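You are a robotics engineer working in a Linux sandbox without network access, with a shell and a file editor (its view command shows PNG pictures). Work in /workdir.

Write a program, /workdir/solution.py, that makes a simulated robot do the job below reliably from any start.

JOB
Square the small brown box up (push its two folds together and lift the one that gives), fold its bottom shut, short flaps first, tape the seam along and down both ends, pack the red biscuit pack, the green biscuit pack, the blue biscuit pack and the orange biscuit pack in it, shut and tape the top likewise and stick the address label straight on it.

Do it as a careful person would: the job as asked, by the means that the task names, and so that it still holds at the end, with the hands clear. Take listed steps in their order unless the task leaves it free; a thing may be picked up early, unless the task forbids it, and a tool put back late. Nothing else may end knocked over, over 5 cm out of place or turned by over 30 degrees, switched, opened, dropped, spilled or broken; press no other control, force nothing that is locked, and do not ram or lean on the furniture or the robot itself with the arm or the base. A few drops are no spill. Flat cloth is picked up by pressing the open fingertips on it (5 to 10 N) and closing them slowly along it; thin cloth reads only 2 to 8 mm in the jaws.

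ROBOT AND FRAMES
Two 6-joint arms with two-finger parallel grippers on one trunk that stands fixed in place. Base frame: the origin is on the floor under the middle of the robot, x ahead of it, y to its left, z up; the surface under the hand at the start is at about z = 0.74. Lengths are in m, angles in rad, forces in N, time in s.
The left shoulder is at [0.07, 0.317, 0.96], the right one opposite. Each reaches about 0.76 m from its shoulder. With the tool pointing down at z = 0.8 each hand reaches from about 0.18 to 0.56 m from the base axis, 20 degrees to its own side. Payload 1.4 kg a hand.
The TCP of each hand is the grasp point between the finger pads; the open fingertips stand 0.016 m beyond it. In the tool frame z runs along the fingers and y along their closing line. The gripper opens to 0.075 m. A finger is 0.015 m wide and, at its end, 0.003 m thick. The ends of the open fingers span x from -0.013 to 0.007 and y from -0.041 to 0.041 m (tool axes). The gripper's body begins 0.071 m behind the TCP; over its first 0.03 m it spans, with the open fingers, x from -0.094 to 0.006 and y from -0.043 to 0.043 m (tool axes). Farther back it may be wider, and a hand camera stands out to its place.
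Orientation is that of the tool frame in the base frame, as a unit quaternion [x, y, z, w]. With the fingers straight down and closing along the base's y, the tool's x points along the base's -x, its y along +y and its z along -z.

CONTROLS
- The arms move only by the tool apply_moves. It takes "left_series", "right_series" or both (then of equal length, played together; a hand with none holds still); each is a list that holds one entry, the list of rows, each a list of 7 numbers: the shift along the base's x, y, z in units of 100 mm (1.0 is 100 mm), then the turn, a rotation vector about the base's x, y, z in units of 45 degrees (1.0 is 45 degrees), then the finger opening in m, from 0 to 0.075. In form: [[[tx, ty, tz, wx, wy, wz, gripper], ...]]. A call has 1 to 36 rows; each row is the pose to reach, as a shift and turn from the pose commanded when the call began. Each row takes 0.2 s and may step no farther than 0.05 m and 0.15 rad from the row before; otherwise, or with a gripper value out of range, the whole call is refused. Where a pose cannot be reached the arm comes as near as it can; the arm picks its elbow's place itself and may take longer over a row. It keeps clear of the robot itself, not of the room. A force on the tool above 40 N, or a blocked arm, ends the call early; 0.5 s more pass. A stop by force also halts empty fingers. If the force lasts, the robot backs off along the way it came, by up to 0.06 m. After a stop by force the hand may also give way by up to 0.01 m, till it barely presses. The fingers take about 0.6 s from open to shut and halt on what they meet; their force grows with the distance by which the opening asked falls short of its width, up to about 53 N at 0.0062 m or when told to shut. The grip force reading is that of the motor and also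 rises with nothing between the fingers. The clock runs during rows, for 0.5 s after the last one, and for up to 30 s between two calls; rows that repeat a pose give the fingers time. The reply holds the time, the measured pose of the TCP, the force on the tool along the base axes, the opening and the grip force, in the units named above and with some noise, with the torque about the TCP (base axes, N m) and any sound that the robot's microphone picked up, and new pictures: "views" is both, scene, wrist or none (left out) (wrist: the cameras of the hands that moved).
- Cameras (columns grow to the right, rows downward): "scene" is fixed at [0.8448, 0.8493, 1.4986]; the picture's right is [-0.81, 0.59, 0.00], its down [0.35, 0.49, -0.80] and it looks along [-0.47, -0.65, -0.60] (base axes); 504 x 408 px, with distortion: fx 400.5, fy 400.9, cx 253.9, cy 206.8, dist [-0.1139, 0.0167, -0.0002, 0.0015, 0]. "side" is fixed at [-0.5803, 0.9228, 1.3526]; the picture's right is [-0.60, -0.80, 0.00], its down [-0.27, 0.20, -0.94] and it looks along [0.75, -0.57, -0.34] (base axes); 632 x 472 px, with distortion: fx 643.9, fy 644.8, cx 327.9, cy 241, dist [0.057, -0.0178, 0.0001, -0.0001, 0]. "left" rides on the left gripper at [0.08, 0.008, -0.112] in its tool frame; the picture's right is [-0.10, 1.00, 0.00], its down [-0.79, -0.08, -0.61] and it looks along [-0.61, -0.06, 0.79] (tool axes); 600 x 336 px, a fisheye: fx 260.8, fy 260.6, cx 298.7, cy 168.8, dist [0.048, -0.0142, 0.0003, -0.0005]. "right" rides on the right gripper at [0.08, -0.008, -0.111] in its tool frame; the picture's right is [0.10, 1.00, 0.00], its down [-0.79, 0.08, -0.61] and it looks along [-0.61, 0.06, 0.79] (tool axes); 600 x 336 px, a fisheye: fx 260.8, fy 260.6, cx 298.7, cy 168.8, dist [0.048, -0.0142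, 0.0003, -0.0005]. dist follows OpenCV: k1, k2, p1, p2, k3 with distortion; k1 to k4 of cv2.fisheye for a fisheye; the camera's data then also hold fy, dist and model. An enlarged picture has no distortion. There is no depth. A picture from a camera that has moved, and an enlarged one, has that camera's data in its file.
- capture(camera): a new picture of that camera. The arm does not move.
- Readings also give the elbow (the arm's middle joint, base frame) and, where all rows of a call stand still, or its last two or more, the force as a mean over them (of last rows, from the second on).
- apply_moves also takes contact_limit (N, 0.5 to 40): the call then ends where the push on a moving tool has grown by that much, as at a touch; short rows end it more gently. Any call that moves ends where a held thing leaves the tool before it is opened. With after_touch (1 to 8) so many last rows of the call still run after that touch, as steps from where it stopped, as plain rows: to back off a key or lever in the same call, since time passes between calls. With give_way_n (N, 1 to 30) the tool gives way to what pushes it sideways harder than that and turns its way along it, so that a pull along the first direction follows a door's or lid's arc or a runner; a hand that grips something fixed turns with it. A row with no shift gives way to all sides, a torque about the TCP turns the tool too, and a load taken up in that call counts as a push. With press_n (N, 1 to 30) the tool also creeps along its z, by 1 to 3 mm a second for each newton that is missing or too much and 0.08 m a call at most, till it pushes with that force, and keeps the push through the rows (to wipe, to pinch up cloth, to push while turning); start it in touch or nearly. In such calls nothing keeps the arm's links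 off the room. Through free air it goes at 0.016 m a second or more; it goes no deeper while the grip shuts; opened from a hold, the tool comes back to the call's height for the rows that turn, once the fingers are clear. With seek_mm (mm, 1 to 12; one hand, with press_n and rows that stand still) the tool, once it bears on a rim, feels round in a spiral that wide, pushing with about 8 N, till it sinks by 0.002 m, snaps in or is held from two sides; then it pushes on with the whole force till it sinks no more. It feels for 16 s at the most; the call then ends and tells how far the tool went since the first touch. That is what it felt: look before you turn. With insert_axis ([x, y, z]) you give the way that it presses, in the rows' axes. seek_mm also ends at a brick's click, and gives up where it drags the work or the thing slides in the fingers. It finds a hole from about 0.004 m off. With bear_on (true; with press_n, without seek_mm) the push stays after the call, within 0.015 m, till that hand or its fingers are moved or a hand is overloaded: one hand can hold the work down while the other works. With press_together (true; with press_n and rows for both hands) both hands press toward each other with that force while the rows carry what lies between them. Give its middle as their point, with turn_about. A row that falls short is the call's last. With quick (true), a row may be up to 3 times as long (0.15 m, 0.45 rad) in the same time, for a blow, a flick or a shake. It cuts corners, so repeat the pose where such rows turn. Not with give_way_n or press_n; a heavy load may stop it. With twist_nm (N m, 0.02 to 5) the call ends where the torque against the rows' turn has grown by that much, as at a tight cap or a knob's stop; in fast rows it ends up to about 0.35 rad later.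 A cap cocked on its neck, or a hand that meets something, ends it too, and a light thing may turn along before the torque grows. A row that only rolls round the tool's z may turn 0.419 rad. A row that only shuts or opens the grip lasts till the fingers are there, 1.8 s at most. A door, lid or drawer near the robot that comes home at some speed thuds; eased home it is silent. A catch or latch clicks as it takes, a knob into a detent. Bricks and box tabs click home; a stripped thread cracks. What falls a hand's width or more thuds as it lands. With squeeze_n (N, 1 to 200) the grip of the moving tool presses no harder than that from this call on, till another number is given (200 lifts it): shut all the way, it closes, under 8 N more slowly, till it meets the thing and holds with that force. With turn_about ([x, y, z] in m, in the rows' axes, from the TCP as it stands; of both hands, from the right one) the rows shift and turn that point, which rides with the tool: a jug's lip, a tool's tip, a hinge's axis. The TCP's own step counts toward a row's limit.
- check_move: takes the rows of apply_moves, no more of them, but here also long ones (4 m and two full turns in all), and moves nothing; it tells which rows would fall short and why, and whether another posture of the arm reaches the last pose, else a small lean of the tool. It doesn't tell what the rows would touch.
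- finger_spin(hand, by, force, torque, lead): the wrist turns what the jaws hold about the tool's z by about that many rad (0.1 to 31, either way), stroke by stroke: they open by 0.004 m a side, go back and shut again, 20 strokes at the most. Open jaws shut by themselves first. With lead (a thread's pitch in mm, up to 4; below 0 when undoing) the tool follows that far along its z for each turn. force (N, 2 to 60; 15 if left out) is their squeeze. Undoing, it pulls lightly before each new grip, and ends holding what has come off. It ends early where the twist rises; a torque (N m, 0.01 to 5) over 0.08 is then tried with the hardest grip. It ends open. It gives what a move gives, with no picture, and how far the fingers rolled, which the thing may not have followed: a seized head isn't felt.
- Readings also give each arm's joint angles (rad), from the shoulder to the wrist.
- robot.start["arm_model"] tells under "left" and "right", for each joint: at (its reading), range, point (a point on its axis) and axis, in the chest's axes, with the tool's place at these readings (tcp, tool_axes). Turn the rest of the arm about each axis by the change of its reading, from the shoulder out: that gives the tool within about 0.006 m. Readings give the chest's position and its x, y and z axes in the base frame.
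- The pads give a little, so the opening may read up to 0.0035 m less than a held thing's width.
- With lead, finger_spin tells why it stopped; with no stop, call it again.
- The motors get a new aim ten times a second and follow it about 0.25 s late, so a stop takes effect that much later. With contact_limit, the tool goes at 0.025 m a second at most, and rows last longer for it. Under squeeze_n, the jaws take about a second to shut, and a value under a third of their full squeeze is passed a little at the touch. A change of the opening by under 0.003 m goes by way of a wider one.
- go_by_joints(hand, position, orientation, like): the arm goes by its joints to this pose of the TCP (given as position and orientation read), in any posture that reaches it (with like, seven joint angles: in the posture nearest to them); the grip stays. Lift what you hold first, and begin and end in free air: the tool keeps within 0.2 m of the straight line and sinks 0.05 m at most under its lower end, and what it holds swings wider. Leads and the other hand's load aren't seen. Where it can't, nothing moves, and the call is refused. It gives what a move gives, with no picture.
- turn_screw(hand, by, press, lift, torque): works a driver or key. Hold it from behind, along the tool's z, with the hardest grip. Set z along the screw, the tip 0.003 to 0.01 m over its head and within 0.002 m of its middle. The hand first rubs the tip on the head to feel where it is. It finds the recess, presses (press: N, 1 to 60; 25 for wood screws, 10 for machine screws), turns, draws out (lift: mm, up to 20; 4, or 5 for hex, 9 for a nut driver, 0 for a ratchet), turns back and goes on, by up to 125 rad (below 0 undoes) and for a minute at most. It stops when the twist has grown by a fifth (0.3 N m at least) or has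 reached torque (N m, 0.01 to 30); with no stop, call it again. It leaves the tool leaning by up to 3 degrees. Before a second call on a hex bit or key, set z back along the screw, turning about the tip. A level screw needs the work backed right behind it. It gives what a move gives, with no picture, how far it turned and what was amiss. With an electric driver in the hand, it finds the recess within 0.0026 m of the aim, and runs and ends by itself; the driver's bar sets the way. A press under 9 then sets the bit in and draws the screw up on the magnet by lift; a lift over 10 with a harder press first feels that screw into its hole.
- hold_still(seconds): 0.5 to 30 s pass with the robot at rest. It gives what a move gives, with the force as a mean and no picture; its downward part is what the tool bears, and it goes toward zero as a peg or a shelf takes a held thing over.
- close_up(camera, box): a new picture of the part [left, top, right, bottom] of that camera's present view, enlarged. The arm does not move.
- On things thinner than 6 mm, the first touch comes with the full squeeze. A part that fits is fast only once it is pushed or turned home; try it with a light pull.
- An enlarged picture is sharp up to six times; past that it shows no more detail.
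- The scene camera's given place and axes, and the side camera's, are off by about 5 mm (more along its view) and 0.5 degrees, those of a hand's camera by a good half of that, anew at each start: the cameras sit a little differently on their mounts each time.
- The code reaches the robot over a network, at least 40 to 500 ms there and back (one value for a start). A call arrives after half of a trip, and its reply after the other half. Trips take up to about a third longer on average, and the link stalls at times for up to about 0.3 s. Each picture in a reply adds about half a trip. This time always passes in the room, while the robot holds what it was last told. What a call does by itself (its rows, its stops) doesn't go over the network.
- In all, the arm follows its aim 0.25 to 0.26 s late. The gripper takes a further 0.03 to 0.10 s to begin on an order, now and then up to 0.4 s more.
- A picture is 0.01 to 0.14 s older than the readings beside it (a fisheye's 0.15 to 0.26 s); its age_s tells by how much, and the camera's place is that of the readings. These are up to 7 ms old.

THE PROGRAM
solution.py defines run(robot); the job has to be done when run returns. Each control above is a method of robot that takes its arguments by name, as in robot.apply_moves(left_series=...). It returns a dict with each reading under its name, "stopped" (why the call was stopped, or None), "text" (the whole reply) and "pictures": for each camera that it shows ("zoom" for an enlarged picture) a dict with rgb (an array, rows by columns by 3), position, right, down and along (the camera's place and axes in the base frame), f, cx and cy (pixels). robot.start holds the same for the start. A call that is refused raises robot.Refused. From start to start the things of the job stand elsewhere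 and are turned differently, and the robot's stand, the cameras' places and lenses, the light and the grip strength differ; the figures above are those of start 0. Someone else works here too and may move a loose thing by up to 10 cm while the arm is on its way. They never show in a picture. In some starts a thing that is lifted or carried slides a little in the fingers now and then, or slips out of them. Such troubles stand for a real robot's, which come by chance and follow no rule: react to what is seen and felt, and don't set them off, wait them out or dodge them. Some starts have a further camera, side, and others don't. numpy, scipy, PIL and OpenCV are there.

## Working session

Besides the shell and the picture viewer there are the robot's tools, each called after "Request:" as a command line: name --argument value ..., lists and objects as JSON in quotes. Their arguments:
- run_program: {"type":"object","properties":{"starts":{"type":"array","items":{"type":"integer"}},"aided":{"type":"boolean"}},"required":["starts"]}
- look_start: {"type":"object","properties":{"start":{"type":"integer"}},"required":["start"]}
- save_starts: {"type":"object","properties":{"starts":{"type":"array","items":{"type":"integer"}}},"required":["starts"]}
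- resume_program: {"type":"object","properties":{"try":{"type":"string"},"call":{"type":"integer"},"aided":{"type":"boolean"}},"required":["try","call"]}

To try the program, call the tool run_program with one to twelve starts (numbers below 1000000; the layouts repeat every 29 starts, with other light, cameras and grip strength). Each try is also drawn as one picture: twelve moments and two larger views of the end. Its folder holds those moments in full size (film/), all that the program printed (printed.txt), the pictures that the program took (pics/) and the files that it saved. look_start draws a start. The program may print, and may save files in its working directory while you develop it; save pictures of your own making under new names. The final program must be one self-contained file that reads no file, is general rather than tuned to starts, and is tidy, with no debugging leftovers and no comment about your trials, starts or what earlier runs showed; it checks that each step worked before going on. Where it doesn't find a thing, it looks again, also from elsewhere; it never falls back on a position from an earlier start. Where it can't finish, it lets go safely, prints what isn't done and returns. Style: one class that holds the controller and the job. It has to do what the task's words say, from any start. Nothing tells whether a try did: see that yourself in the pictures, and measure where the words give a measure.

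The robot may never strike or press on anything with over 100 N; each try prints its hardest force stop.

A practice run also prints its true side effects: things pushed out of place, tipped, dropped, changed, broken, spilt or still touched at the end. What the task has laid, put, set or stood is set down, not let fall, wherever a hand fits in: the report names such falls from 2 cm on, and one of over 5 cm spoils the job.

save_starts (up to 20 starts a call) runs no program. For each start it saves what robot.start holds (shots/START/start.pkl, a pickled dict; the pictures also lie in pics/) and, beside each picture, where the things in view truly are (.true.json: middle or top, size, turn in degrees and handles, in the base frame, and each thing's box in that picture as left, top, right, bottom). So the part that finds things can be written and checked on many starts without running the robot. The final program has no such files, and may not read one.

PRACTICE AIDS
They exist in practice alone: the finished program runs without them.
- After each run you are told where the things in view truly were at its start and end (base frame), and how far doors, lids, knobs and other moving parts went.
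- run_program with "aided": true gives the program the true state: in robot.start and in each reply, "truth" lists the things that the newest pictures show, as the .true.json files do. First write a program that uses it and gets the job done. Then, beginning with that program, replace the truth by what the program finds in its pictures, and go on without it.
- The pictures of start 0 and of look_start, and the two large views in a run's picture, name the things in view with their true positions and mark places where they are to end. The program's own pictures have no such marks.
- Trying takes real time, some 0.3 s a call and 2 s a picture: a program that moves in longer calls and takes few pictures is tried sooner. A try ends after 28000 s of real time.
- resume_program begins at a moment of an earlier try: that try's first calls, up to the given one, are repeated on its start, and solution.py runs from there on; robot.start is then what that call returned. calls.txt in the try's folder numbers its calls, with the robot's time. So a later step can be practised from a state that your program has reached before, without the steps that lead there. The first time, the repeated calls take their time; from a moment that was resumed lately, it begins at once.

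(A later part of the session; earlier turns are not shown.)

```bash
cd /workdir && cat src/80_pack.py src/90_run.py; cat dev.py
```

```text
    # ------------------------------------------------------------------ packing

    def end_grasp(self, name, side):
        """The grasp by one end, with which the hand stays in the middle of the box."""
        height = self.shapes[name][0][1][2] / 2 - 0.001
        return (np.array([0, -0.041, height]), aim(-90, -6)) if side > 0 else (np.array([0, 0.039, height]), aim(-90, 3))

    def suits(self, name, p, axes, opening=0.072, gap=0.001, margin=0.1):
        """Whether the left hand reaches this pose at a pack, with room round it."""
        q, inside = self.inverse(self.left, p, axes)
        return inside > margin and q[2] > 0.5 + margin and self.room(self.body(self.left, q, opening), name) > gap

    def pick_grasp(self, name, side):
        """Choose a grasp that is within reach and has room. Gives the opening and whether it is by that end, or None."""
        left, (middle, frame) = self.left, self.placed(name)
        slanted = [by_tip(ry(lean) @ aim(-90, tilt), np.array([0, 0.0007 * tilt, 0.003]))
                   for lean, tilt in sorted(product(range(-20, 21, 5), range(-40, 41, 10)),
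                                            key=lambda pair: 4 * abs(pair[0]) + abs(pair[1]))]
        ends = [self.end_grasp(name, end) for end in (side, -side)]
        for spare, gap in ((0.022, 0.001), (0.012, -0.003)):
            opening = self.shapes[name][0][1][0] + spare
            for i, left.grasp in enumerate(ends[:1] + slanted + ends[1:]):
                for turn in (0, 180):
                    if self.suits(name, *self.carrying(left, middle, frame @ rz(turn)), opening, gap):
                        self.things[name] = self.things[name] @ rz(turn)
                        return opening, i == 0
        return None

    def grab_pack(self, name, side):
        """Take a pack from the table or out of the box. Gives whether it is held by its end."""
        left, in_box = self.left, norm((self.known[name][:3] - self.rim) * FLAT) < 0.14

        def choice():
            chosen = self.pick_grasp(name, side)
            if not chosen:
                raise RuntimeError(f"the {name} pack is out of reach")
            return chosen

        def above(height):
            opening = choice()[0]
            p, axes = self.carrying(left, *self.placed(name))
            self.swing(left, *self.easy(left, p + height * UP, axes), opening)

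        for height in (0.19, 0.1) if in_box else (0.11, 0.05):
            self.come_to(name, ("left",), lambda: above(height))
        by_end = choice()[1]
        self.close_on(left, name, 0.033, 0.06, 25)
        self.grasped(left, name, 0.9)
        p, axes = left.aim[:2]
        self.go(left, (p + 0.04 * UP,), self.easy(left, p + (0.2 if in_box else 0.08) * UP, axes))
        return by_end

    def bring_near(self, name, side):
        """Set the held pack down on a free spot at which the arm reaches its end."""
        left, (board, board_axes), (start, frame) = self.left, self.placed("pack board"), self.carried(self.left)
        margins = {"box": 0.13, "pack board": 0.06, **{other: 0.085 for other in self.PACKS if other != name}}
        spots = np.array(list(product(np.arange(self.known["tape board"][0] - 0.14, 0.5, 0.01),
                                      np.arange(0.22, 0.6, 0.01), [0.74 + self.shapes[name][0][1][2] / 2])))
        spots[:, 2] += 0.008 * (np.abs((spots - board) @ board_axes)[:, :2] < [0.1, 0.14]).all(1)
        free = np.min([norm((self.outline(self.solids(other, self.known))[0] - spots[:, None])[..., :2]).min(1) - margin
                       for other, margin in margins.items()], 0)
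        end = SimpleNamespace(grasp=self.end_grasp(name, side))
        for spot in spots[np.argsort(norm(spots - start) - 10 * np.minimum(free, 0.02))[:200]]:
            for yaw in heading(frame[:, 0]) + np.array([0, -30, 30, -60, 60]):
                if self.suits(name, *self.carrying(left, spot, rz(yaw))) and any(
                        self.suits(name, *self.carrying(end, spot, rz(yaw + turn)), gap=0.008, margin=0.25)
                        for turn in (0, 180)):
                    self.go(left, self.easy(left, *self.carrying(left, spot * FLAT + start[2] * UP, rz(yaw))),
                            *[self.carrying(left, spot + height * UP, rz(yaw)) for height in (0.02, 0)], step=0.015)
                    self.let_go(left, 0.068)
                    self.go(left, self.easy(left, left.aim[0] + 0.1 * UP, left.aim[1]))
                    return self.expect(name, spot, yaw)
        raise RuntimeError(f"there is no spot to take the {name} pack anew")

    def packed(self, name):
        """Whether all of the pack lies in the box, under its flaps."""
        points = (self.outline(self.solids(name, self.known))[0] - self.rim) @ self.frame
        return bool((np.abs(points[:, :2]) < [0.085, 0.12]).all() and points[:, 2].max() < -0.008)

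    def stays_packed(self, name):
        """After a mishap: a pack that lies in the box is taken out once and set down anew, if the fingers fit in."""
        self.retaken += [name] * self.packed(name)
        return self.packed(name) and (self.retaken.count(name) > 1 or not self.pick_grasp(name, 1))

    def seek_pack(self, name, near):
        """Find a pack that has slipped: flat, on its side or leaning, on the table or in the box."""
        def guess(size, floor, lean):
            self.shapes[name] = [((0, 0, 0), size)]
            self.expect(name, near * FLAT + (floor + size[2] / 2) * UP,
                        spread=(0.008, 0.008, 0.0008 * lean, 3, lean, lean))

        flat, on_side = (0.05, 0.098, 0.038), (0.038, 0.098, 0.05)
        guesses = [partial(guess, *state) for state in ((flat, 0.745, 6), (on_side, 0.745, 6), (flat, 0.77, 18))]
        over = np.array([min(near[0], 0.45), near[1], 0.97])
        for view in ((over, aim(-60, 0)), (self.rim * FLAT + [0, 0.01, 0.97], aim(-90, 0)), self.watch(self.left)):
            self.swing(self.left, *self.easy(self.left, *view), 0.072)
            if self.choose(self.shots((*self.fixed, "left", "right"), near * FLAT + 0.77 * UP, 0.25),
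                           name, guesses, 0.2, 90) is not None:
                return
        raise RuntimeError(f"cannot find the {name} pack")

    def pack(self, name, far, side):
        """Set a pack in the box, in the far or near row, at the left (1) or right (-1) end."""
        left, lean = self.left, -15 if far else 3
        x, y, y_in = 0.035 if far else -0.021, 0.056 if side > 0 else -0.052, 0.045 if side > 0 else -0.042

        def at(x, y, z, lean=lean):
            return self.easy(left, *self.carrying(left, self.rim * FLAT + self.frame @ [x, y, z], self.frame @ ry(lean)))

        def beside():
            self.take_frame()
            self.swing(left, *at(0, 0.21, 0.97, 0))

        self.take_frame()
        if not self.grab_pack(name, side):
            self.bring_near(name, side)
            if not self.grab_pack(name, side):
                raise RuntimeError(f"cannot take the {name} pack by its end")
        self.go(left, self.easy(left, left.aim[0] * FLAT + 0.98 * UP, left.aim[1]))
        self.come_to("box", ("scene", "right"), beside)
        self.take_frame()
        self.check_grasp(left, name, ("left",))
        width, length, height = self.shapes[name][0][1]
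        others = [(self.outline(self.solids(other, self.known))[0] - self.rim * FLAT) @ self.frame
                  for other in self.PACKS if other != name]
        floor = max(points[(np.abs(points[:, :2] - [x, y]) < [width / 2 - 0.008, length / 2 - 0.008]).all(1), 2]
                    .max(initial=0.747) for points in others)
        low = floor + 0.002 + height / 2 * cos(lean) + width / 2 * abs(sin(lean))
        self.go(left, at(0, y_in, 0.96, 0), at(0, y_in, 0.92, 0), at(0.4 * x, y_in, 0.85), at(x, y_in, max(0.82, low)),
                at(x, y, max(0.8, low)), step=0.015)
        self.go(left, at(x, y, low), step=0.01, hold=1)
        self.let_go(left, width + 0.009)
        self.go(left, at(x, y - 0.004 * side, low + 0.04), at(0.3 * x, y_in, 0.87, lean / 2), at(0, y_in, 0.95, 0),
                step=0.015)
        place = self.rim * FLAT + self.frame @ [x, y, floor + height / 2]
        self.expect(name, place, heading(self.frame[:, 0]), spread=(0.006, 0.004, 0.003, 4, 3, 3))
        if not self.glance(name, ("scene", "left")):
            self.seek_pack(name, place)
        if not self.packed(name):
            raise RuntimeError(f"the {name} pack does not lie in the box")

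    # ------------------------------------------------------------------ the label

    @staticmethod
    def level(tip, yaw, pitch=28):
        """The right hand on its side, with its fingers over and under a level edge."""
        z, x = rz(yaw) @ ry(pitch) @ EX, -rz(yaw) @ EY
        return tip - 0.016 * z - 0.002 * x, np.column_stack([x, np.cross(z, x), z])

    def take_label(self):
        """Pinch the label's free end and peel it off the feeder."""
        right = self.right

        def at(ahead, up, pitch=28):
            middle, frame = self.placed("feeder")
            return self.level(middle + frame @ [ahead - 0.047, 0, up - 0.001], self.known["feeder"][3], pitch)

        self.swing(self.left, np.array([0.31, 0.42, 1.0]), aim(-50, 25))
        self.swing(right, *at(-0.04, 0.07), 0.034)
        self.come_to("feeder", ("right",), lambda: self.go(right, at(-0.04, 0.03), at(-0.03, 0.005)))
        self.go(right, at(-0.012, 0), at(0, 0), step=0.008, hold=1)
        self.go(right, (None, None, 0), hold=5, squeeze_n=20)
        self.go(right, at(0.003, 0.015), step=0.005, hold=2)
        if self.width(right) > 0.002:
            self.go(right, at(0, 0), (None, None, 0.034), hold=2)
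            raise RuntimeError("the fingers met the feeder")
        self.go(right, at(0.005, 0.05), at(0.015, 0.09), step=0.008)
        self.go(right, at(0.015, 0.15, 15), step=0.012)

    def stick_label(self):
        """Set the label's free end on the box and lower the rest, along the seam and beside it."""
        right = self.right

        def at(angle, up=0.0, back=0.0):
            ahead = -self.frame[:, 1]
            end = self.rim + self.frame @ [-0.028, -0.057, self.CARD]
            tip = end + 0.102 * (sin(angle) * UP - cos(angle) * ahead) + up * UP - back * ahead
            return self.level(tip, heading(ahead))

        def above():
            self.take_frame()
            self.swing(right, *at(41, 0.04), turn=4.6, step=0.025)

        self.come_to("box", ("scene", "left"), above)
        self.take_frame()
        self.go(right, at(41, 0.02), at(41), *[at(angle) for angle in (30, 20, 10, 2)], step=0.006)
        self.go(right, (*at(2, 0.005), 0.01), hold=2)
        self.go(right, at(2, 0.006, 0.015), at(2, 0.008, 0.04), step=0.005)
        self.go(right, at(2, 0.06, 0.05))

    def is_labelled(self):
        self.expect("label", self.rim + self.frame @ [-0.028, 0, 0.003], heading(self.frame[:, 1]),
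                    spread=(0.008, 0.008, 0.002, 4, 1, 1))
        return self.glance("label", radius=0.04)

    def label(self):
        self.take_label()
        self.stick_label()
        if not self.is_labelled():
            raise RuntimeError("the label is not on the box")

    def press_label(self):
        """Press the label on with the fingertips, and take the hands away."""
        right, (middle, frame) = self.right, self.placed("label")
        axes = rz(heading(-self.frame[:, 1])) @ aim(0, 12)
        for along in (-0.04, 0, 0.04):
            p = by_tip(axes, middle + along * frame[:, 0])[0]
            self.go(right, (p + 0.02 * UP, axes, 0.04))
            self.go(right, (p,), (p, None, None, -5 * UP), step=0.008, hold=2)
            self.go(right, (p + 0.02 * UP, None, None, ZERO))
        self.stand_back()
        if abs(wrap(heading(frame[:, 0]) - heading(self.frame[:, 1]))) > 8:
            print("Not done: the label is on the box, but not straight.")

    # ------------------------------------------------------------------ the job

    def recover(self, arms):
        """Get these hands empty and clear, and find again what has slipped out of them."""
        self.call("hold_still", seconds=0.6)
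        lost = []
        for arm in arms:
            if arm.load and self.width(arm) < 0.01:
                lost.append((arm.holds, self.carried(arm)[0]))
                arm.load, arm.lever = None, ZERO
        self.stand_back(arms)
        for name, near in lost:
            if name == "gun":
                self.seek_gun(near)
            else:
                self.seek_pack(name, near)
        for arm in arms:
            if arm.load and arm.holds == "gun":
                self.stow_gun()
            elif arm.load:
                self.bring_near(arm.holds, 1)

    def attempt(self, step, done=None, arms=None):
        """Do a step. After a mishap recover, look whether it is done all the same, and try again."""
        for tries in range(4):
            try:
                if tries:
                    self.recover(arms or self.arms)
                    if done and done():
                        return
                return step()
            except (RuntimeError, self.robot.Refused) as trouble:
                self.report(trouble)
        raise RuntimeError("giving up after four tries")

    def report(self, trouble):
        print("Trouble:", trouble)

    def tasks(self):
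        """What is to be done, the step that does it, and the look that tells whether a second try is needed."""
        def shut(part):
            return [(f"fold the short {part} flaps", self.fold_shorts, self.review_flaps),
                    (f"shut and tape the {part}", self.seal, self.is_sealed)]

        return [("find the things", self.calibrate),
                ("square the box up", self.square, partial(self.has_become, "flat", "tube")),
                ("stand it on end", self.stand_up, partial(self.has_become, "tube", "standing")),
                ("lay the tape gun ready", self.turn_gun),
                *shut("bottom"),
                ("lay the box down", self.lay_down, partial(self.has_become, "shut", "lying")),
                ("set it upright", self.set_upright, partial(self.has_become, "lying", "upright")),
                *[(f"pack the {place[0]} pack", partial(self.pack, *place), partial(self.stays_packed, place[0]))
                  for place in zip(self.PACKS, (True, True, False, False), (1, -1, 1, -1))],
                *shut("top"),
                ("put the tape gun back", self.return_gun),
                ("turn the box for the label", partial(self.turn_box, 85), self.review_flaps),
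                ("stick the label on", self.label, self.is_labelled),
                ("press the label on", self.press_label)]

    def run(self):
        tasks = self.tasks()
        try:
            while tasks:
                self.attempt(*tasks[0][1:])
                tasks.pop(0)
        except RuntimeError:
            print("Not done:", "; ".join(task[0] for task in tasks))
            with suppress(RuntimeError, self.robot.Refused):
                self.recover(self.arms)
            with suppress(RuntimeError, self.robot.Refused):
                if self.gun_home:
                    self.return_gun()
                self.stand_back()


def run(robot):
    Packer(robot).run()
"""development wrapper: log, truth, saved pictures, checkpoints"""
import sys,os,pickle,builtins,json,time,traceback,copy
sys.path.insert(0,'/workdir')
import numpy as np,cv2
from packer import *
np.set_printoptions(precision=3,suppress=True,linewidth=200)
N='small brown box'
def log(*a):
    with open('log.txt','a') as f:builtins.print(*a,file=f)
def pack_shot(sh):
    d={k:v for k,v in sh.items() if k not in('rgb','work')};d['png']=cv2.imencode('.png',sh['rgb'])[1];return d
def unpack_shot(d):
    d=dict(d);d['rgb']=cv2.imdecode(d.pop('png'),1);return d
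def records(f):
    with open(f,'rb') as f:
        while True:
            try:yield pickle.load(f)
            except EOFError:return
def kabsch(A,B):
    a,b=A.mean(0),B.mean(0);U,S,V=np.linalg.svd((B-b).T@(A-a));R=U@np.diag([1,1,np.linalg.det(U@V)])@V
    return R,b-R@a
def r0(v,k=1):return '['+' '.join(f'{x*k:.0f}' for x in v)+']'
def r1(v,k=1):return '['+' '.join(f'{x*k:.1f}' for x in v)+']'
def true_box(T):
    th=[(180-v['now'] if 'back' in n else v['now']) for n,v in T.items() if n.endswith(' wall')]
    th=th[0] if th else 90
    e=np.array([cos(th),sin(th),0]);n=np.array([sin(th),-cos(th),0])
    W={'front':-.075*e-.00175*EY,'back':.075*e+.00175*EY,'right':.11*EX+.00175*n,'left':-.11*EX-.00175*n};A=[];B=[]
    for w,c in W.items():
        k=N if w=='front' else f'{N} {w} wall'
        if k in T:A.append(c);B.append(T[k]['centre'])
        for f,sg in(('bottom',1),('top',-1)):
            k=f'{N} {w} {f} flap'
            if k in T:A.append(c+sg*UP*(.048 if w in('front','back') else .0445));B.append(T[k]['pivot'])
    if len(A)<3:return None
    R,c=kabsch(np.array(A),np.array(B))
    return c,R,th,' '.join(f"{n[16].upper()}{n.split()[4][0]}={v['now']:.0f}" for n,v in sorted(T.items()) if n.endswith('flap'))
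TRUE={'gun':'red tape gun','feeder':'address label','label':'address label',**{c:c+' biscuit pack' for c in Packer.PACKS}}
class Dev(Packer):
    n=0;verbose=True;spy=();R0=None;side=False
    def __init__(s,robot,resume=None):
        if resume:
            d=[d for d in records(f'/workdir/runs/{resume[0]}/ckpt.pkl') if d['n']==resume[1]][-1]
            s.shapes=dict(s.SHAPES);s.heard=[];s.retaken=[];s.__dict__.update(d);s.robot=robot;s.reply=robot.start;s.fresh={}
        else:
            s.T={t['name']:t for t in robot.start.get('truth') or []};s.fresh={};super().__init__(robot)
    def checkpoint(s):
        with open('ckpt.pkl','ab') as f:pickle.dump(dict({k:v for k,v in s.__dict__.items() if k not in('robot','fresh')},n=s.n),f)
    def call(s,control,**k):
        r=super().call(control,**k);s.n+=1
        if control not in('capture','close_up'):s.fresh={}
        if r.get('truth'):s.fresh.update({t['name']:t for t in r['truth']});s.T.update(s.fresh)
        extra=[l for l in r['text'].split('\n') if l and not l.startswith(('time','left_','right_','chest','left joints','right joints','stops so far'))]
        if extra and control not in('capture','close_up'):log(f'  [{s.n}] TEXT',str(extra)[:230])
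        return r
    def picture(s,*a,**k):
        sh=super().picture(*a,**k);sh['n']=s.n
        with open('shots.pkl','ab') as f:pickle.dump((pack_shot(sh),s.fresh),f)
        return sh
    def versus(s,name):
        k=s.known[name];t=s.fresh.get(TRUE.get(name,name))
        if name=='box':
            b=true_box(s.fresh);me=f'at {r0(k[:3],1e3)} ypr {r0(k[3:6])} rack {k[6]:.0f} up {r0(k[7:11])}'
            if not b:return me
            return f'{me} | err {r0(k[:3]-b[0],1e3)} yaw {wrap(k[3]-heading(b[1][:,0])-90,180):.1f} th {b[2]:.0f} {b[3]}'
        me=f'at {r0(k[:3],1e3)} ypr {r0(k[3:6])}'
        if not t:return me
        p,R=s.placed(name)
        if name=='gun':
            H=np.array(t['handles'][0]);return f'{me} | err {r1(p-H,1e3)} c {r1((t["centre"]-p)@R,1e3)}'
        return f'{me} | err {r1(p-t["centre"],1e3)} yaw {wrap(heading(R[:,0])-t["yaw"]-90*(name!="pack board"),180):.1f} tilt {t.get("tilt")}'
    def find(s,shots,name,*a,**k):
        before=(dict(s.known),s.doubt.copy(),dict(s.things));t=time.process_time();s.best=0
        r=super().find(shots,name,*a,**k)
        with open('finds.pkl','ab') as f:pickle.dump(dict(n=s.n,name=name,shots=[x['n'] for x in shots],a=a,before=before,known=s.known,slots=s.slots,things=dict(s.things),r=r),f)
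        log(f'  [{s.n}] find {name} {"".join(x["name"][0] for x in shots)} {r:.2f}'+('' if r else f' (best {s.best:.2f})')+f' {time.process_time()-t:.0f}s',s.versus(name))
        return r
    def fit(s,shots,names,least=0):
        r=super().fit(shots,names,least);s.best=max(getattr(s,'best',0),r)
        if len(names)>1:log(f'  [{s.n}] fit {shots[0]["name"]} {r:.2f}')
        return r
    def move(s,left=None,right=None,**k):
        try:super().move(left,right,**k)
        finally:
            f=next(f for f in reversed(traceback.extract_stack()[:-1]) if f.name not in('move','go','both','swing','<lambda>'))
            o=[]
            for a,w in zip(s.arms,(left,right)):
                if w is not None:
                    p,R=s.pose(a);m=s.inverse(a,*a.aim[:2])[1]
                    o.append(f'{a.name[0].upper()} {r0(p,1e3)} e{r0(p-a.aim[0],1e3)} {norm(turn_of(R@a.aim[1].T)):.0f}° w{s.width(a)*1e3:.0f} F{r0(s.reply[a.name+"_contact_force"])}'+(f' m{m:.2f}' if m<.03 else ''))
            if f.name in s.spy:
                s.picture('scene',s.known['box'][:3],.25)
                if 'side' in s.fixed and s.side:s.picture('side',s.known['box'][:3],.25)
                b=true_box(s.fresh)
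                if b:o.append(f'| {r0(b[0],1e3)} th {b[2]:.0f} R {r0(turn_of(b[1]@s.R0.T)) if s.R0 is not None else ""}');s.R0=b[1] if s.R0 is None else s.R0
            with open('moves.txt','a') as g:builtins.print(f'[{s.n}] {f.name}:{f.lineno}',*o,file=g)
        if s.drops:
            key=(s.stage,f.name);s.seen=dict(s.seen);s.seen[key]=s.seen.get(key,0)+any(a.load is not None and w is not None for a,w in zip(s.arms,(left,right)))
            if key+(s.seen[key],) in s.drops:
                s.drops=[d for d in s.drops if d!=key+(s.seen[key],)];a=s.left if s.left.load else s.right
                s.call('apply_moves',**{a.name+'_series':[[[0]*6+[.075]]*5+[[0]*7]*5]});raise RuntimeError('injected drop')
    drops=();seen={};fakes={}
    def come_to(s,name,*a):
        if (s.stage,name) in s.fakes:
            s.fakes=dict(s.fakes);d=s.fakes.pop((s.stage,name));s.known=dict(s.known);v=s.known[name].copy();v[[0,1,3]]+=d;s.known[name]=v;log('  fake',name,d)
        super().come_to(name,*a)
    def seam_covered(s):
        r=super().seam_covered();log('  seam',r,'taped',s.taped,''.join(x[0] for x in s.heard));return r
    stage=0;troubles=0;limit=5
    def report(s,e):
        tb=[f'{f.name}:{f.lineno}' for f in traceback.extract_tb(e.__traceback__)][1:]
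        log(f'RETRY [{s.n}]',str(e)[:70],' '.join(tb[:4]));s.troubles+=1;s.checkpoint()
        if s.troubles>s.limit:raise Exception('too much trouble')
    def dev_run(s,until=99,first=None):
        tasks=s.tasks()
        try:
            if first:first()
            while s.stage<min(len(tasks),until):
                s.checkpoint();log(f'== {s.stage} {tasks[s.stage][0]} call {s.n} t={s.reply["time"]:.0f}')
                s.attempt(*tasks[s.stage][1:]);s.stage+=1
            s.checkpoint();log(f'== end call {s.n} t={s.reply["time"]:.0f}')
        except Exception as e:
            log('FAILED',repr(e),[f'{f.name}:{f.lineno}' for f in traceback.extract_tb(e.__traceback__)][1:]);print('FAILED',repr(e))
            s.checkpoint()
            for c in s.fixed:s.picture(c,s.known['box'][:3] if 'box' in s.known else None,.3)
    leave=()
    def fetch_gun(s):
        s.checkpoint();log(f'  -- fetch_gun call {s.n}')
        if s.stage in s.leave:s.leave=();log('  injected stand_back');s.stand_back()
        super().fetch_gun()
    def tape_seam(s):s.checkpoint();log(f'  -- tape_seam call {s.n}');super().tape_seam()
    def roll(s,along,height,steep,force=(0,0),*a,**k):
        r=super().roll(along,height,steep,force,*a,**k)
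        with open('roll.txt','a') as g:builtins.print(f'[{s.n}] want {along*1e3:.0f} {height*1e3:.0f} s{steep} F{force} got {r0(r,1e3)} miss {r0(s.miss,1e3)}',[l for l in s.reply['text'].split('\n') if 'heard' in l] or '',file=g)
        return r
    def layout(s):
        import glob
        for n in range(12):
            for f in glob.glob(f'/workdir/shots/{n}/pics/*.true.json'):
                T=json.load(open(f));T=T if isinstance(T,list) else T.get('things') or T.get('truth')
                for t in T:
                    c=t.get('centre') or t.get('middle')
                    if t['name']==N and N in s.T and norm(np.array(c)-s.T[N]['centre'])<.004:return n
```

```bash
cd /workdir && cat st.py sm.py clr.py t_room.py; ls runs | tail -30; python3 st.py 071
```

```text
import sys,re,glob
for d in sorted(sum((glob.glob(f'runs/{p}*') for p in sys.argv[1:]),[])):
    try:L=[l for l in open(d+'/roll.txt')]
    except OSError:continue
    R=[(re.search(r'want (\S+) (\S+) s(\d+) F\((.*?)\) got \[(.*?)\] miss \[(.*?)\]',l),l) for l in L]
    R=[(int(m.group(1)),int(m.group(2)),m.group(4),[int(v) for v in m.group(5).split()],[int(v) for v in m.group(6).split()],l.count('rip'),l.count('snap')) for m,l in R]
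    idx=[i for i,r in enumerate(R) if r[0]==-35]+[len(R)]
    for a,b in zip(idx,idx[1:]):
        S=R[a:b];start=S[2][3][0];o=start+12
        i=next((k for k,r in enumerate(S) if r[2]=='0, -1.5'),None)
        if i is None:continue
        j=next((k for k,r in enumerate(S) if r[2]=='-1.5, 0'),None)
        print(d[5:].ljust(12),'st',start,'|',' '.join(f'{r[3][0]-o},{r[3][1]},{r[3][2]}{"r"*r[5]}{"S"*r[6]}' for r in S[i-3:i+3]),'| maxmiss',max(abs(r[4][0]) for r in S),max(abs(r[4][2]) for r in S),'end',S[j][3][0]-o if j else None)
"""sm.py run : one-line-per-start summary of weak finds, big errors, sounds"""
import sys,glob,re
for d in sorted(glob.glob(f'/workdir/runs/{sys.argv[1]}*')):
    L=open(d+'/log.txt').read().split('\n');o=[];st=''
    for l in L:
        if l.startswith('=='):st=l.split()[1]
        m=re.search(r'\[(\d+)\] find (.+?) ([lrs]+) ([\d.]+)',l)
        if m:
            e=re.search(r'err \[([^\]]+)\]',l);e=max(abs(float(x)) for x in e.group(1).split()) if e else 0
            if float(m.group(4))<.57 or e>16 and st!="0":o.append(f'{st}:[{m.group(1)}]{m.group(2)} {m.group(4)} e{e:.0f}')
        elif 'TEXT' in l and not re.fullmatch(r".*\['heard: (rip|snap|, )+'\]",l):o.append(st+':'+re.sub(r"[']|TEXT |heard: ",'',l.strip())[:70])
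        elif l.startswith(('FAILED','RETRY')):o.append(l[:150])
        elif l.startswith('  seam'):o.append(l.strip())
    print(d.split('/')[-1],[l for l in L if l.startswith('==')][-1],'|','; '.join(o))
from ds import *
run=glob.glob('/workdir/runs/071_start60')[0]
d=[d for d in records(run+'/ckpt.pkl') if d['n']<=245][-1]
s=Packer.__new__(Packer);s.shapes=dict(s.SHAPES);s.__dict__.update(d);L,R=s.left,s.right
R.lever=R.grasp[1].T@(s.ROLLER-R.grasp[0])
def cq(arm,p,axes,force):
    q=s.inverse(arm,*s.easy(arm,p,axes,0.02))[0]
    t=s.torques(arm,q,force,arm.lever)
    if arm.load:t+=s.torques(arm,q,arm.load[0]*UP,arm.load[1])
    return q,q+t/s.STIFFNESS
def gap(a,b):
    D=norm(a[:,None,:3]-b[None,:,:3])-a[:,3:]-b[:,3]
    i,j=np.unravel_index(D.argmin(),D.shape);return D.min(),i-len(a),j-len(b)
def gun_balls(place,steep):
    F=rz(heading(-s.frame[:,1]))@ry(steep)@rx(90)
    pts=s.outline([(np.array(p[0]),np.eye(3),p[1]) for p in s.SHAPES['gun']])[0]
    return np.c_[place+(pts-s.ROLLER)@F.T,np.zeros(len(pts))]
def stroke(x,y,yaw,z=0.912,lean=40,ax=(-90,17),at=(0.058,0),verbose=False):
    s.rim=np.array([x,y,z]);s.frame=rz(yaw);away,seam=s.frame[:,0],s.frame[:,1]
    p,axes=by_tip(s.frame@ry(lean)@aim(*ax),s.rim+at[0]*away+at[1]*seam+0.002*UP)
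    ql,qlc=cq(L,p,axes,-14*UP);ml=s.inverse(L,p,axes)[1]
    out=[];mr=9
    for t,h,steep,f in [(.04,.016,85,(0,-8)),(.07,.016,80,(0,-6.5)),(.1,.016,75,(0,-6.5)),(.13,.016,64,(0,-6.5)),(.145,.016,58,(0,-6.5)),(.16,.016,53,(0,-6.5)),(.19,.016,42,(0,-6.5)),(.218,.016,37,(0,-6.5)),(.25,.02,37,(0,0)),(.24,-.038,37,(-6,0)),(.24,-.04,63,(-5,0)),(.28,-.038,63,(0,0))]:
        place=s.rim+s.frame@[0,t-.1135,h];p,axes=s.gun_upright(place,steep,heading(-seam))
        q,qc=cq(R,p,axes,f[0]*seam+f[1]*UP);mr=min(mr,s.inverse(R,p,axes)[1])
        c=gap(s.body(L,qlc,0),s.body(R,qc,.022));a=gap(s.body(L,ql,0),s.body(R,q,.022));g=gap(s.body(L,ql,0),gun_balls(place,steep))
        out.append((c[0],a[0],g[0]))
        if verbose:print(t,steep,r0([c[0],a[0],g[0]],1e3),c[1:],g[1])
    return np.min(out,0),ml,mr
if __name__=='__main__':
    stroke(.412,.075,54,verbose=True)
    for z in(.912,.838):
      for x,y in((.44,-.05),(.44,.02),(.44,.06),(.41,.02),(.41,.07),(.47,.02)):
        print(z,x,y,' '.join(f'{yaw}:{r0(o[0],1e3)}{o[1]:.2f},{o[2]:.2f}' for yaw in(52,56,60,64,68,72) for o in [stroke(x,y,yaw,z)]))
from ds import *
for run in sorted(glob.glob('/workdir/runs/071_*')+glob.glob('/workdir/runs/069_*')):
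    C=list(records(run+'/ckpt.pkl'));o=[]
    for st in (3,5,13,14):
        D=[d for d in C if d.get('stage',0)==st]
        if not D:continue
        d=D[0] if st in(3,14) else D[min(1,len(D)-1)]
        s=Packer.__new__(Packer);s.shapes=dict(s.SHAPES);s.__dict__.update(d)
        for rev in ((0,1) if st in(3,14) else (1,)):
            q,m=s.inverse(s.right,*s.carrying(SimpleNamespace(grasp=s.gun_grasp(rev)),*s.placed('gun')))
            T=s.things;s.things={k:v for k,v in T.items() if k in('feeder','box','gun')}
            o.append(f'{st}{"r"*rev}:{s.room(s.body(s.right,q,.055),"gun")*1e3:.0f}/{m:.2f}');s.things=T
    print(run[-11:],r0(s.known['tape board'][:2],1e3),*o)
065_start9
066_start10
067_start10
068_start11
069_start29
069_start30
069_start31
069_start32
069_start33
069_start34
069_start35
069_start36
069_start37
069_start38
069_start39
069_start40
070_start35
070_start61
071_start12
071_start13
071_start14
071_start15
071_start16
071_start17
071_start18
071_start60
071_start62
071_start63
071_start65
071_start67
071_start12  st -12 | -13,20,-1 8,22,1 9,16,3 9,16,3 20,14,-1r 36,14,-1r | maxmiss 11 7 end 237
071_start12  st -9 | -15,27,3 9,23,-1 12,15,7r 14,15,3 21,13,-2 34,12,-4r | maxmiss 11 10 end 237
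071_start14  st -4 | -17,22,-1 10,20,2 8,19,3 8,18,4 18,17,-1r 38,17,-2r | maxmiss 13 9 end 237
071_start14  st -4 | -20,27,3 10,23,1 2,17,7r 8,18,1 23,16,-1 38,16,-3r | maxmiss 12 11 end 237
071_start15  st -9 | -12,14,-3 8,25,0 12,22,4r 13,21,5 23,18,-5 34,19,-3r | maxmiss 14 12 end 238
071_start15  st -6 | -16,24,2 8,26,0 4,18,6r 14,18,3 21,17,-4 35,16,-4r | maxmiss 14 11 end 235
071_start16  st -10 | -17,30,3 8,21,1 6,21,3 5,20,5 18,19,0r 38,19,-3r | maxmiss 15 8 end 241
071_start16  st -11 | -20,24,2 10,28,1 3,19,6r 4,19,1 21,18,-2 40,18,-3r | maxmiss 14 9 end 243
071_start17  st -9 | -15,20,-1 9,23,1 7,18,3r 10,17,2 24,16,-1 37,16,-2r | maxmiss 10 9 end 238
071_start17  st -12 | -16,23,1 9,26,0 4,16,6r 15,17,2 24,16,-2 39,15,-4r | maxmiss 10 8 end 239
071_start18  st -9 | -14,20,-3 9,20,1 6,18,4 8,18,3 20,16,0r 38,16,-3r | maxmiss 12 8 end 238
071_start18  st -5 | -15,24,2 11,27,0 4,16,8r 2,17,3 0,10,-8 2,11,-8 | maxmiss 126 114 end None
071_start60  st -3 | -17,29,3 11,22,-2 7,21,6 9,20,4 24,19,-5r 35,18,-3r | maxmiss 13 6 end None
071_start60  st -5 | -14,20,-3 7,23,3 5,20,5r 9,19,3 23,18,-3 35,18,-2r | maxmiss 12 9 end None
071_start60  st -11 | -15,23,-2 11,21,0 9,18,4 10,18,3 20,15,-2r 37,15,-2r | maxmiss 14 8 end None
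071_start62  st -5 | -13,22,-2 7,20,2 5,18,4 7,17,2 23,15,-2r 37,14,-2r | maxmiss 13 11 end 240
071_start63  st -4 | -18,30,1 11,20,1 12,19,1 13,19,2 23,17,-3r 34,17,-1 | maxmiss 12 9 end 237
071_start63  st -3 | -15,22,1 9,27,-1 7,17,4 5,17,5 19,16,-2r 35,15,-4r | maxmiss 14 10 end 237
071_start65  st -10 | -13,29,2 7,20,0 4,18,4 3,17,2 5,14,-3r 4,12,-5 | maxmiss 100 94 end None
071_start67  st -7 | -13,23,-1 9,19,2 8,20,3 11,18,2 23,16,-1r 38,16,-1r | maxmiss 10 9 end 239
071_start67  st -8 | -17,25,1 10,26,0 5,16,6 8,18,3 25,14,-3r 37,15,-3r | maxmiss 11 11 end 238
```

```bash
cd /workdir; cat mock.py
```

```text
"""dry run: perfect tracking, stubbed vision, clearance checks. usage: mock.py start..."""
import sys,os,shutil
from ds import *
os.makedirs('/tmp/mock',exist_ok=True);os.chdir('/tmp/mock')
class Rob(FakeRobot):
    class Refused(Exception):pass
def sdf(P,solid):
    m,A,size=solid;_,Nn,D=Packer.prism(size);return ((P[:,:3]-m)@A@Nn.T-D).max(1)-P[:,3]
class Mock(Packer):
    def __init__(s,n):
        s.T=full_truth(n);s.t=0;s.warn={};s.held=None;s.q={};s.calls=0;s.pics=0
        s.K=truth_known(s.T);super().__init__(Rob(n))
    def joints(s,a):return s.q.get(a.name,super().joints(a))
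    def width(s,a):
        f=[f.name for f in traceback.extract_stack()]
        return .05 if 'pack' in f else .022 if any('gun' in x or x=='tape_seam' for x in f) else .0004 if 'take_label' in f else .003
    def call(s,control,**k):
        s.calls+=1;s.t+=.7
        for a in s.arms:
            ser=k.get(a.name+'_series')
            if ser:n=len(ser[0]);assert 1<=n<=36
        if control=='apply_moves':s.t+=.2*n
        s.reply=dict(s.reply,stopped=None,text='rip');s.heard.append('rip');return s.reply
    def sync(s,a,p,R):
        q0=s.joints(a);super().sync(a,p,R);q=s.inverse(a,p,R)[0]
        for x in np.linspace(q0,q,8):s.q[a.name]=x;s.check(a,.075)
    def command(s,a,p,R,g,F):
        E=s.easy(a,p,R,.02);ln=norm(turn_of(E[1]@R.T));s.q[a.name],m=s.inverse(a,*E)
        if ln>3:s.note(a,'lean',-ln/1000)
        e=norm(s.forward(a,s.q[a.name],s.known)[0]-p)
        if m<0.01:s.note(a,'margin j%d'%(np.argmin(np.minimum(s.q[a.name]-s.LOW,s.HIGH-s.q[a.name]))+1),m)
        if e>.003:s.note(a,'reach',-e)
        s.check(a,g);return super().command(a,p,R,g,F)
    def note(s,a,what,v):
        st=[f for f in traceback.extract_stack() if f.filename.endswith('packer.py') and f.name not in('move','go','both','swing','<lambda>','<listcomp>','sync')]
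        key=(s.stage,f'{st[-1].name}:{st[-1].lineno}',a.name[0],what);s.warn[key]=min(v,s.warn.get(key,9))
    def check(s,a,g):
        B=s.body(a,s.joints(a),g);o=s.arms[a.side>0];O=s.body(o,s.joints(o),o.aim[2])
        d=(norm(B[:,None,:3]-O[None,:,:3])-B[:,None,3]-O[None,:,3]).min()
        if d<.012:s.note(a,'arms',d)
        d=(B[:,1]-B[:,3]).min()-(s.K['tape board'][1]-.25)
        if d<.03:s.note(a,'wall',d)
        d=(B[:,2]-B[:,3])[B[:,0]>.24].min(initial=9)-.74
        if d<-.012:s.note(a,'table',d)
        d=np.maximum(np.maximum(.61+.4*(B[:,2]-.74)-B[:,0],abs(B[:,1]-.1)-.27)-B[:,3],B[:,2]-B[:,3]-1.005).min()
        if d<0:s.note(a,'leaflet',d)
        H=B[:-30];d=(np.maximum(H[:,0]-.13,H[:,2]-.89)-H[:,3]).min()
        if d<0:s.note(a,'slab',d)
        tips=norm(B[:,:3]-s.pose(a)[0])<.06
        for n in s.things:
            if 'board' in n or n=='label':continue
            if n==s.held and a.load:
                P=s.outline([(s.carried(a)[0]+s.carried(a)[1]@np.array(p[0]),s.carried(a)[1],p[1]) for p in s.SHAPES[n]])[0];P=np.c_[P,0*P[:,0]]
                for m in s.things:
                    if m!=n and m!='label':
                        d=min(sdf(P,x).min() for x in s.solids(m,s.known))
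                        if d<(.004 if 'board' not in m else -.004):s.note(a,f'held {n}/{m}',d)
                d=(norm(P[:,None,:3]-O[None,:,:3])-O[None,:,3]).min()
                if d<.01:s.note(a,f'held {n}/arm',d)
                if P[:,1].min()<s.K['tape board'][1]-.23:s.note(a,f'held {n}/wall',P[:,1].min()-s.K['tape board'][1]+.25)
                continue
            if n==s.held or n=='box' and (s.name in s.BOXBUSY or 'fold_longs' in [f.name for f in traceback.extract_stack()]):continue
            d=min(sdf(B[~tips] if n=='box' or n in s.name or n in s.PACKS and s.name=='pack' or n=='feeder' and s.name=='label' else B,x).min() for x in s.solids(n,s.known))
            if d<.004:s.note(a,n,d)
    BOXBUSY='slide square stand_up fold_shorts fold_longs turn_box lay_down set_upright'
    def grasped(s,a,n,*k):s.held=n;super().grasped(a,n,*k)
    def let_go(s,a,o):
        m,f=s.carried(a);s.expect(s.held,m,0,f);s.held=None;super().let_go(a,o)
    def shots(s,c,*a,**k):s.t+=1+.5*len(c);s.pics+=len(c);return []
    def fit(s,*a):return .9
    def find(s,shots,name,*a):
        if s.stage==0:
            k=s.K[name].copy()
            if name=='box':k[4]=0
            s.known[name]=k
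        return .9
    def seam_covered(s):return True
    def attempt(s,st,*a,**k):st()
    def opened(s,*a):return True
seen={}
for n in map(int,sys.argv[1:]):
    m=Mock(n)
    try:
        for m.stage,(_,st,*_) in enumerate(m.tasks()):m.name=getattr(st,'func',st).__name__;st()
    except Exception:traceback.print_exc(-3)
    for k,v in m.warn.items():seen.setdefault(k,[]).append(f'{n}:{v*(57 if "margin" in k[3] else 1000):.0f}')
for k in sorted(seen,key=lambda k:k[0]):
    if not(k[3]=='gun' and k[1][:6] in('grab_g','let_go','close_') or 8<=k[0]<=11 and 'box' in k[3] or k[1][:4]=='roll' and k[3].startswith('held gun/b')):
        v=sorted(seen[k],key=lambda x:float(x.split(':')[1]));print(*k,f'x{len(v)}',' '.join(v[:4]))
```

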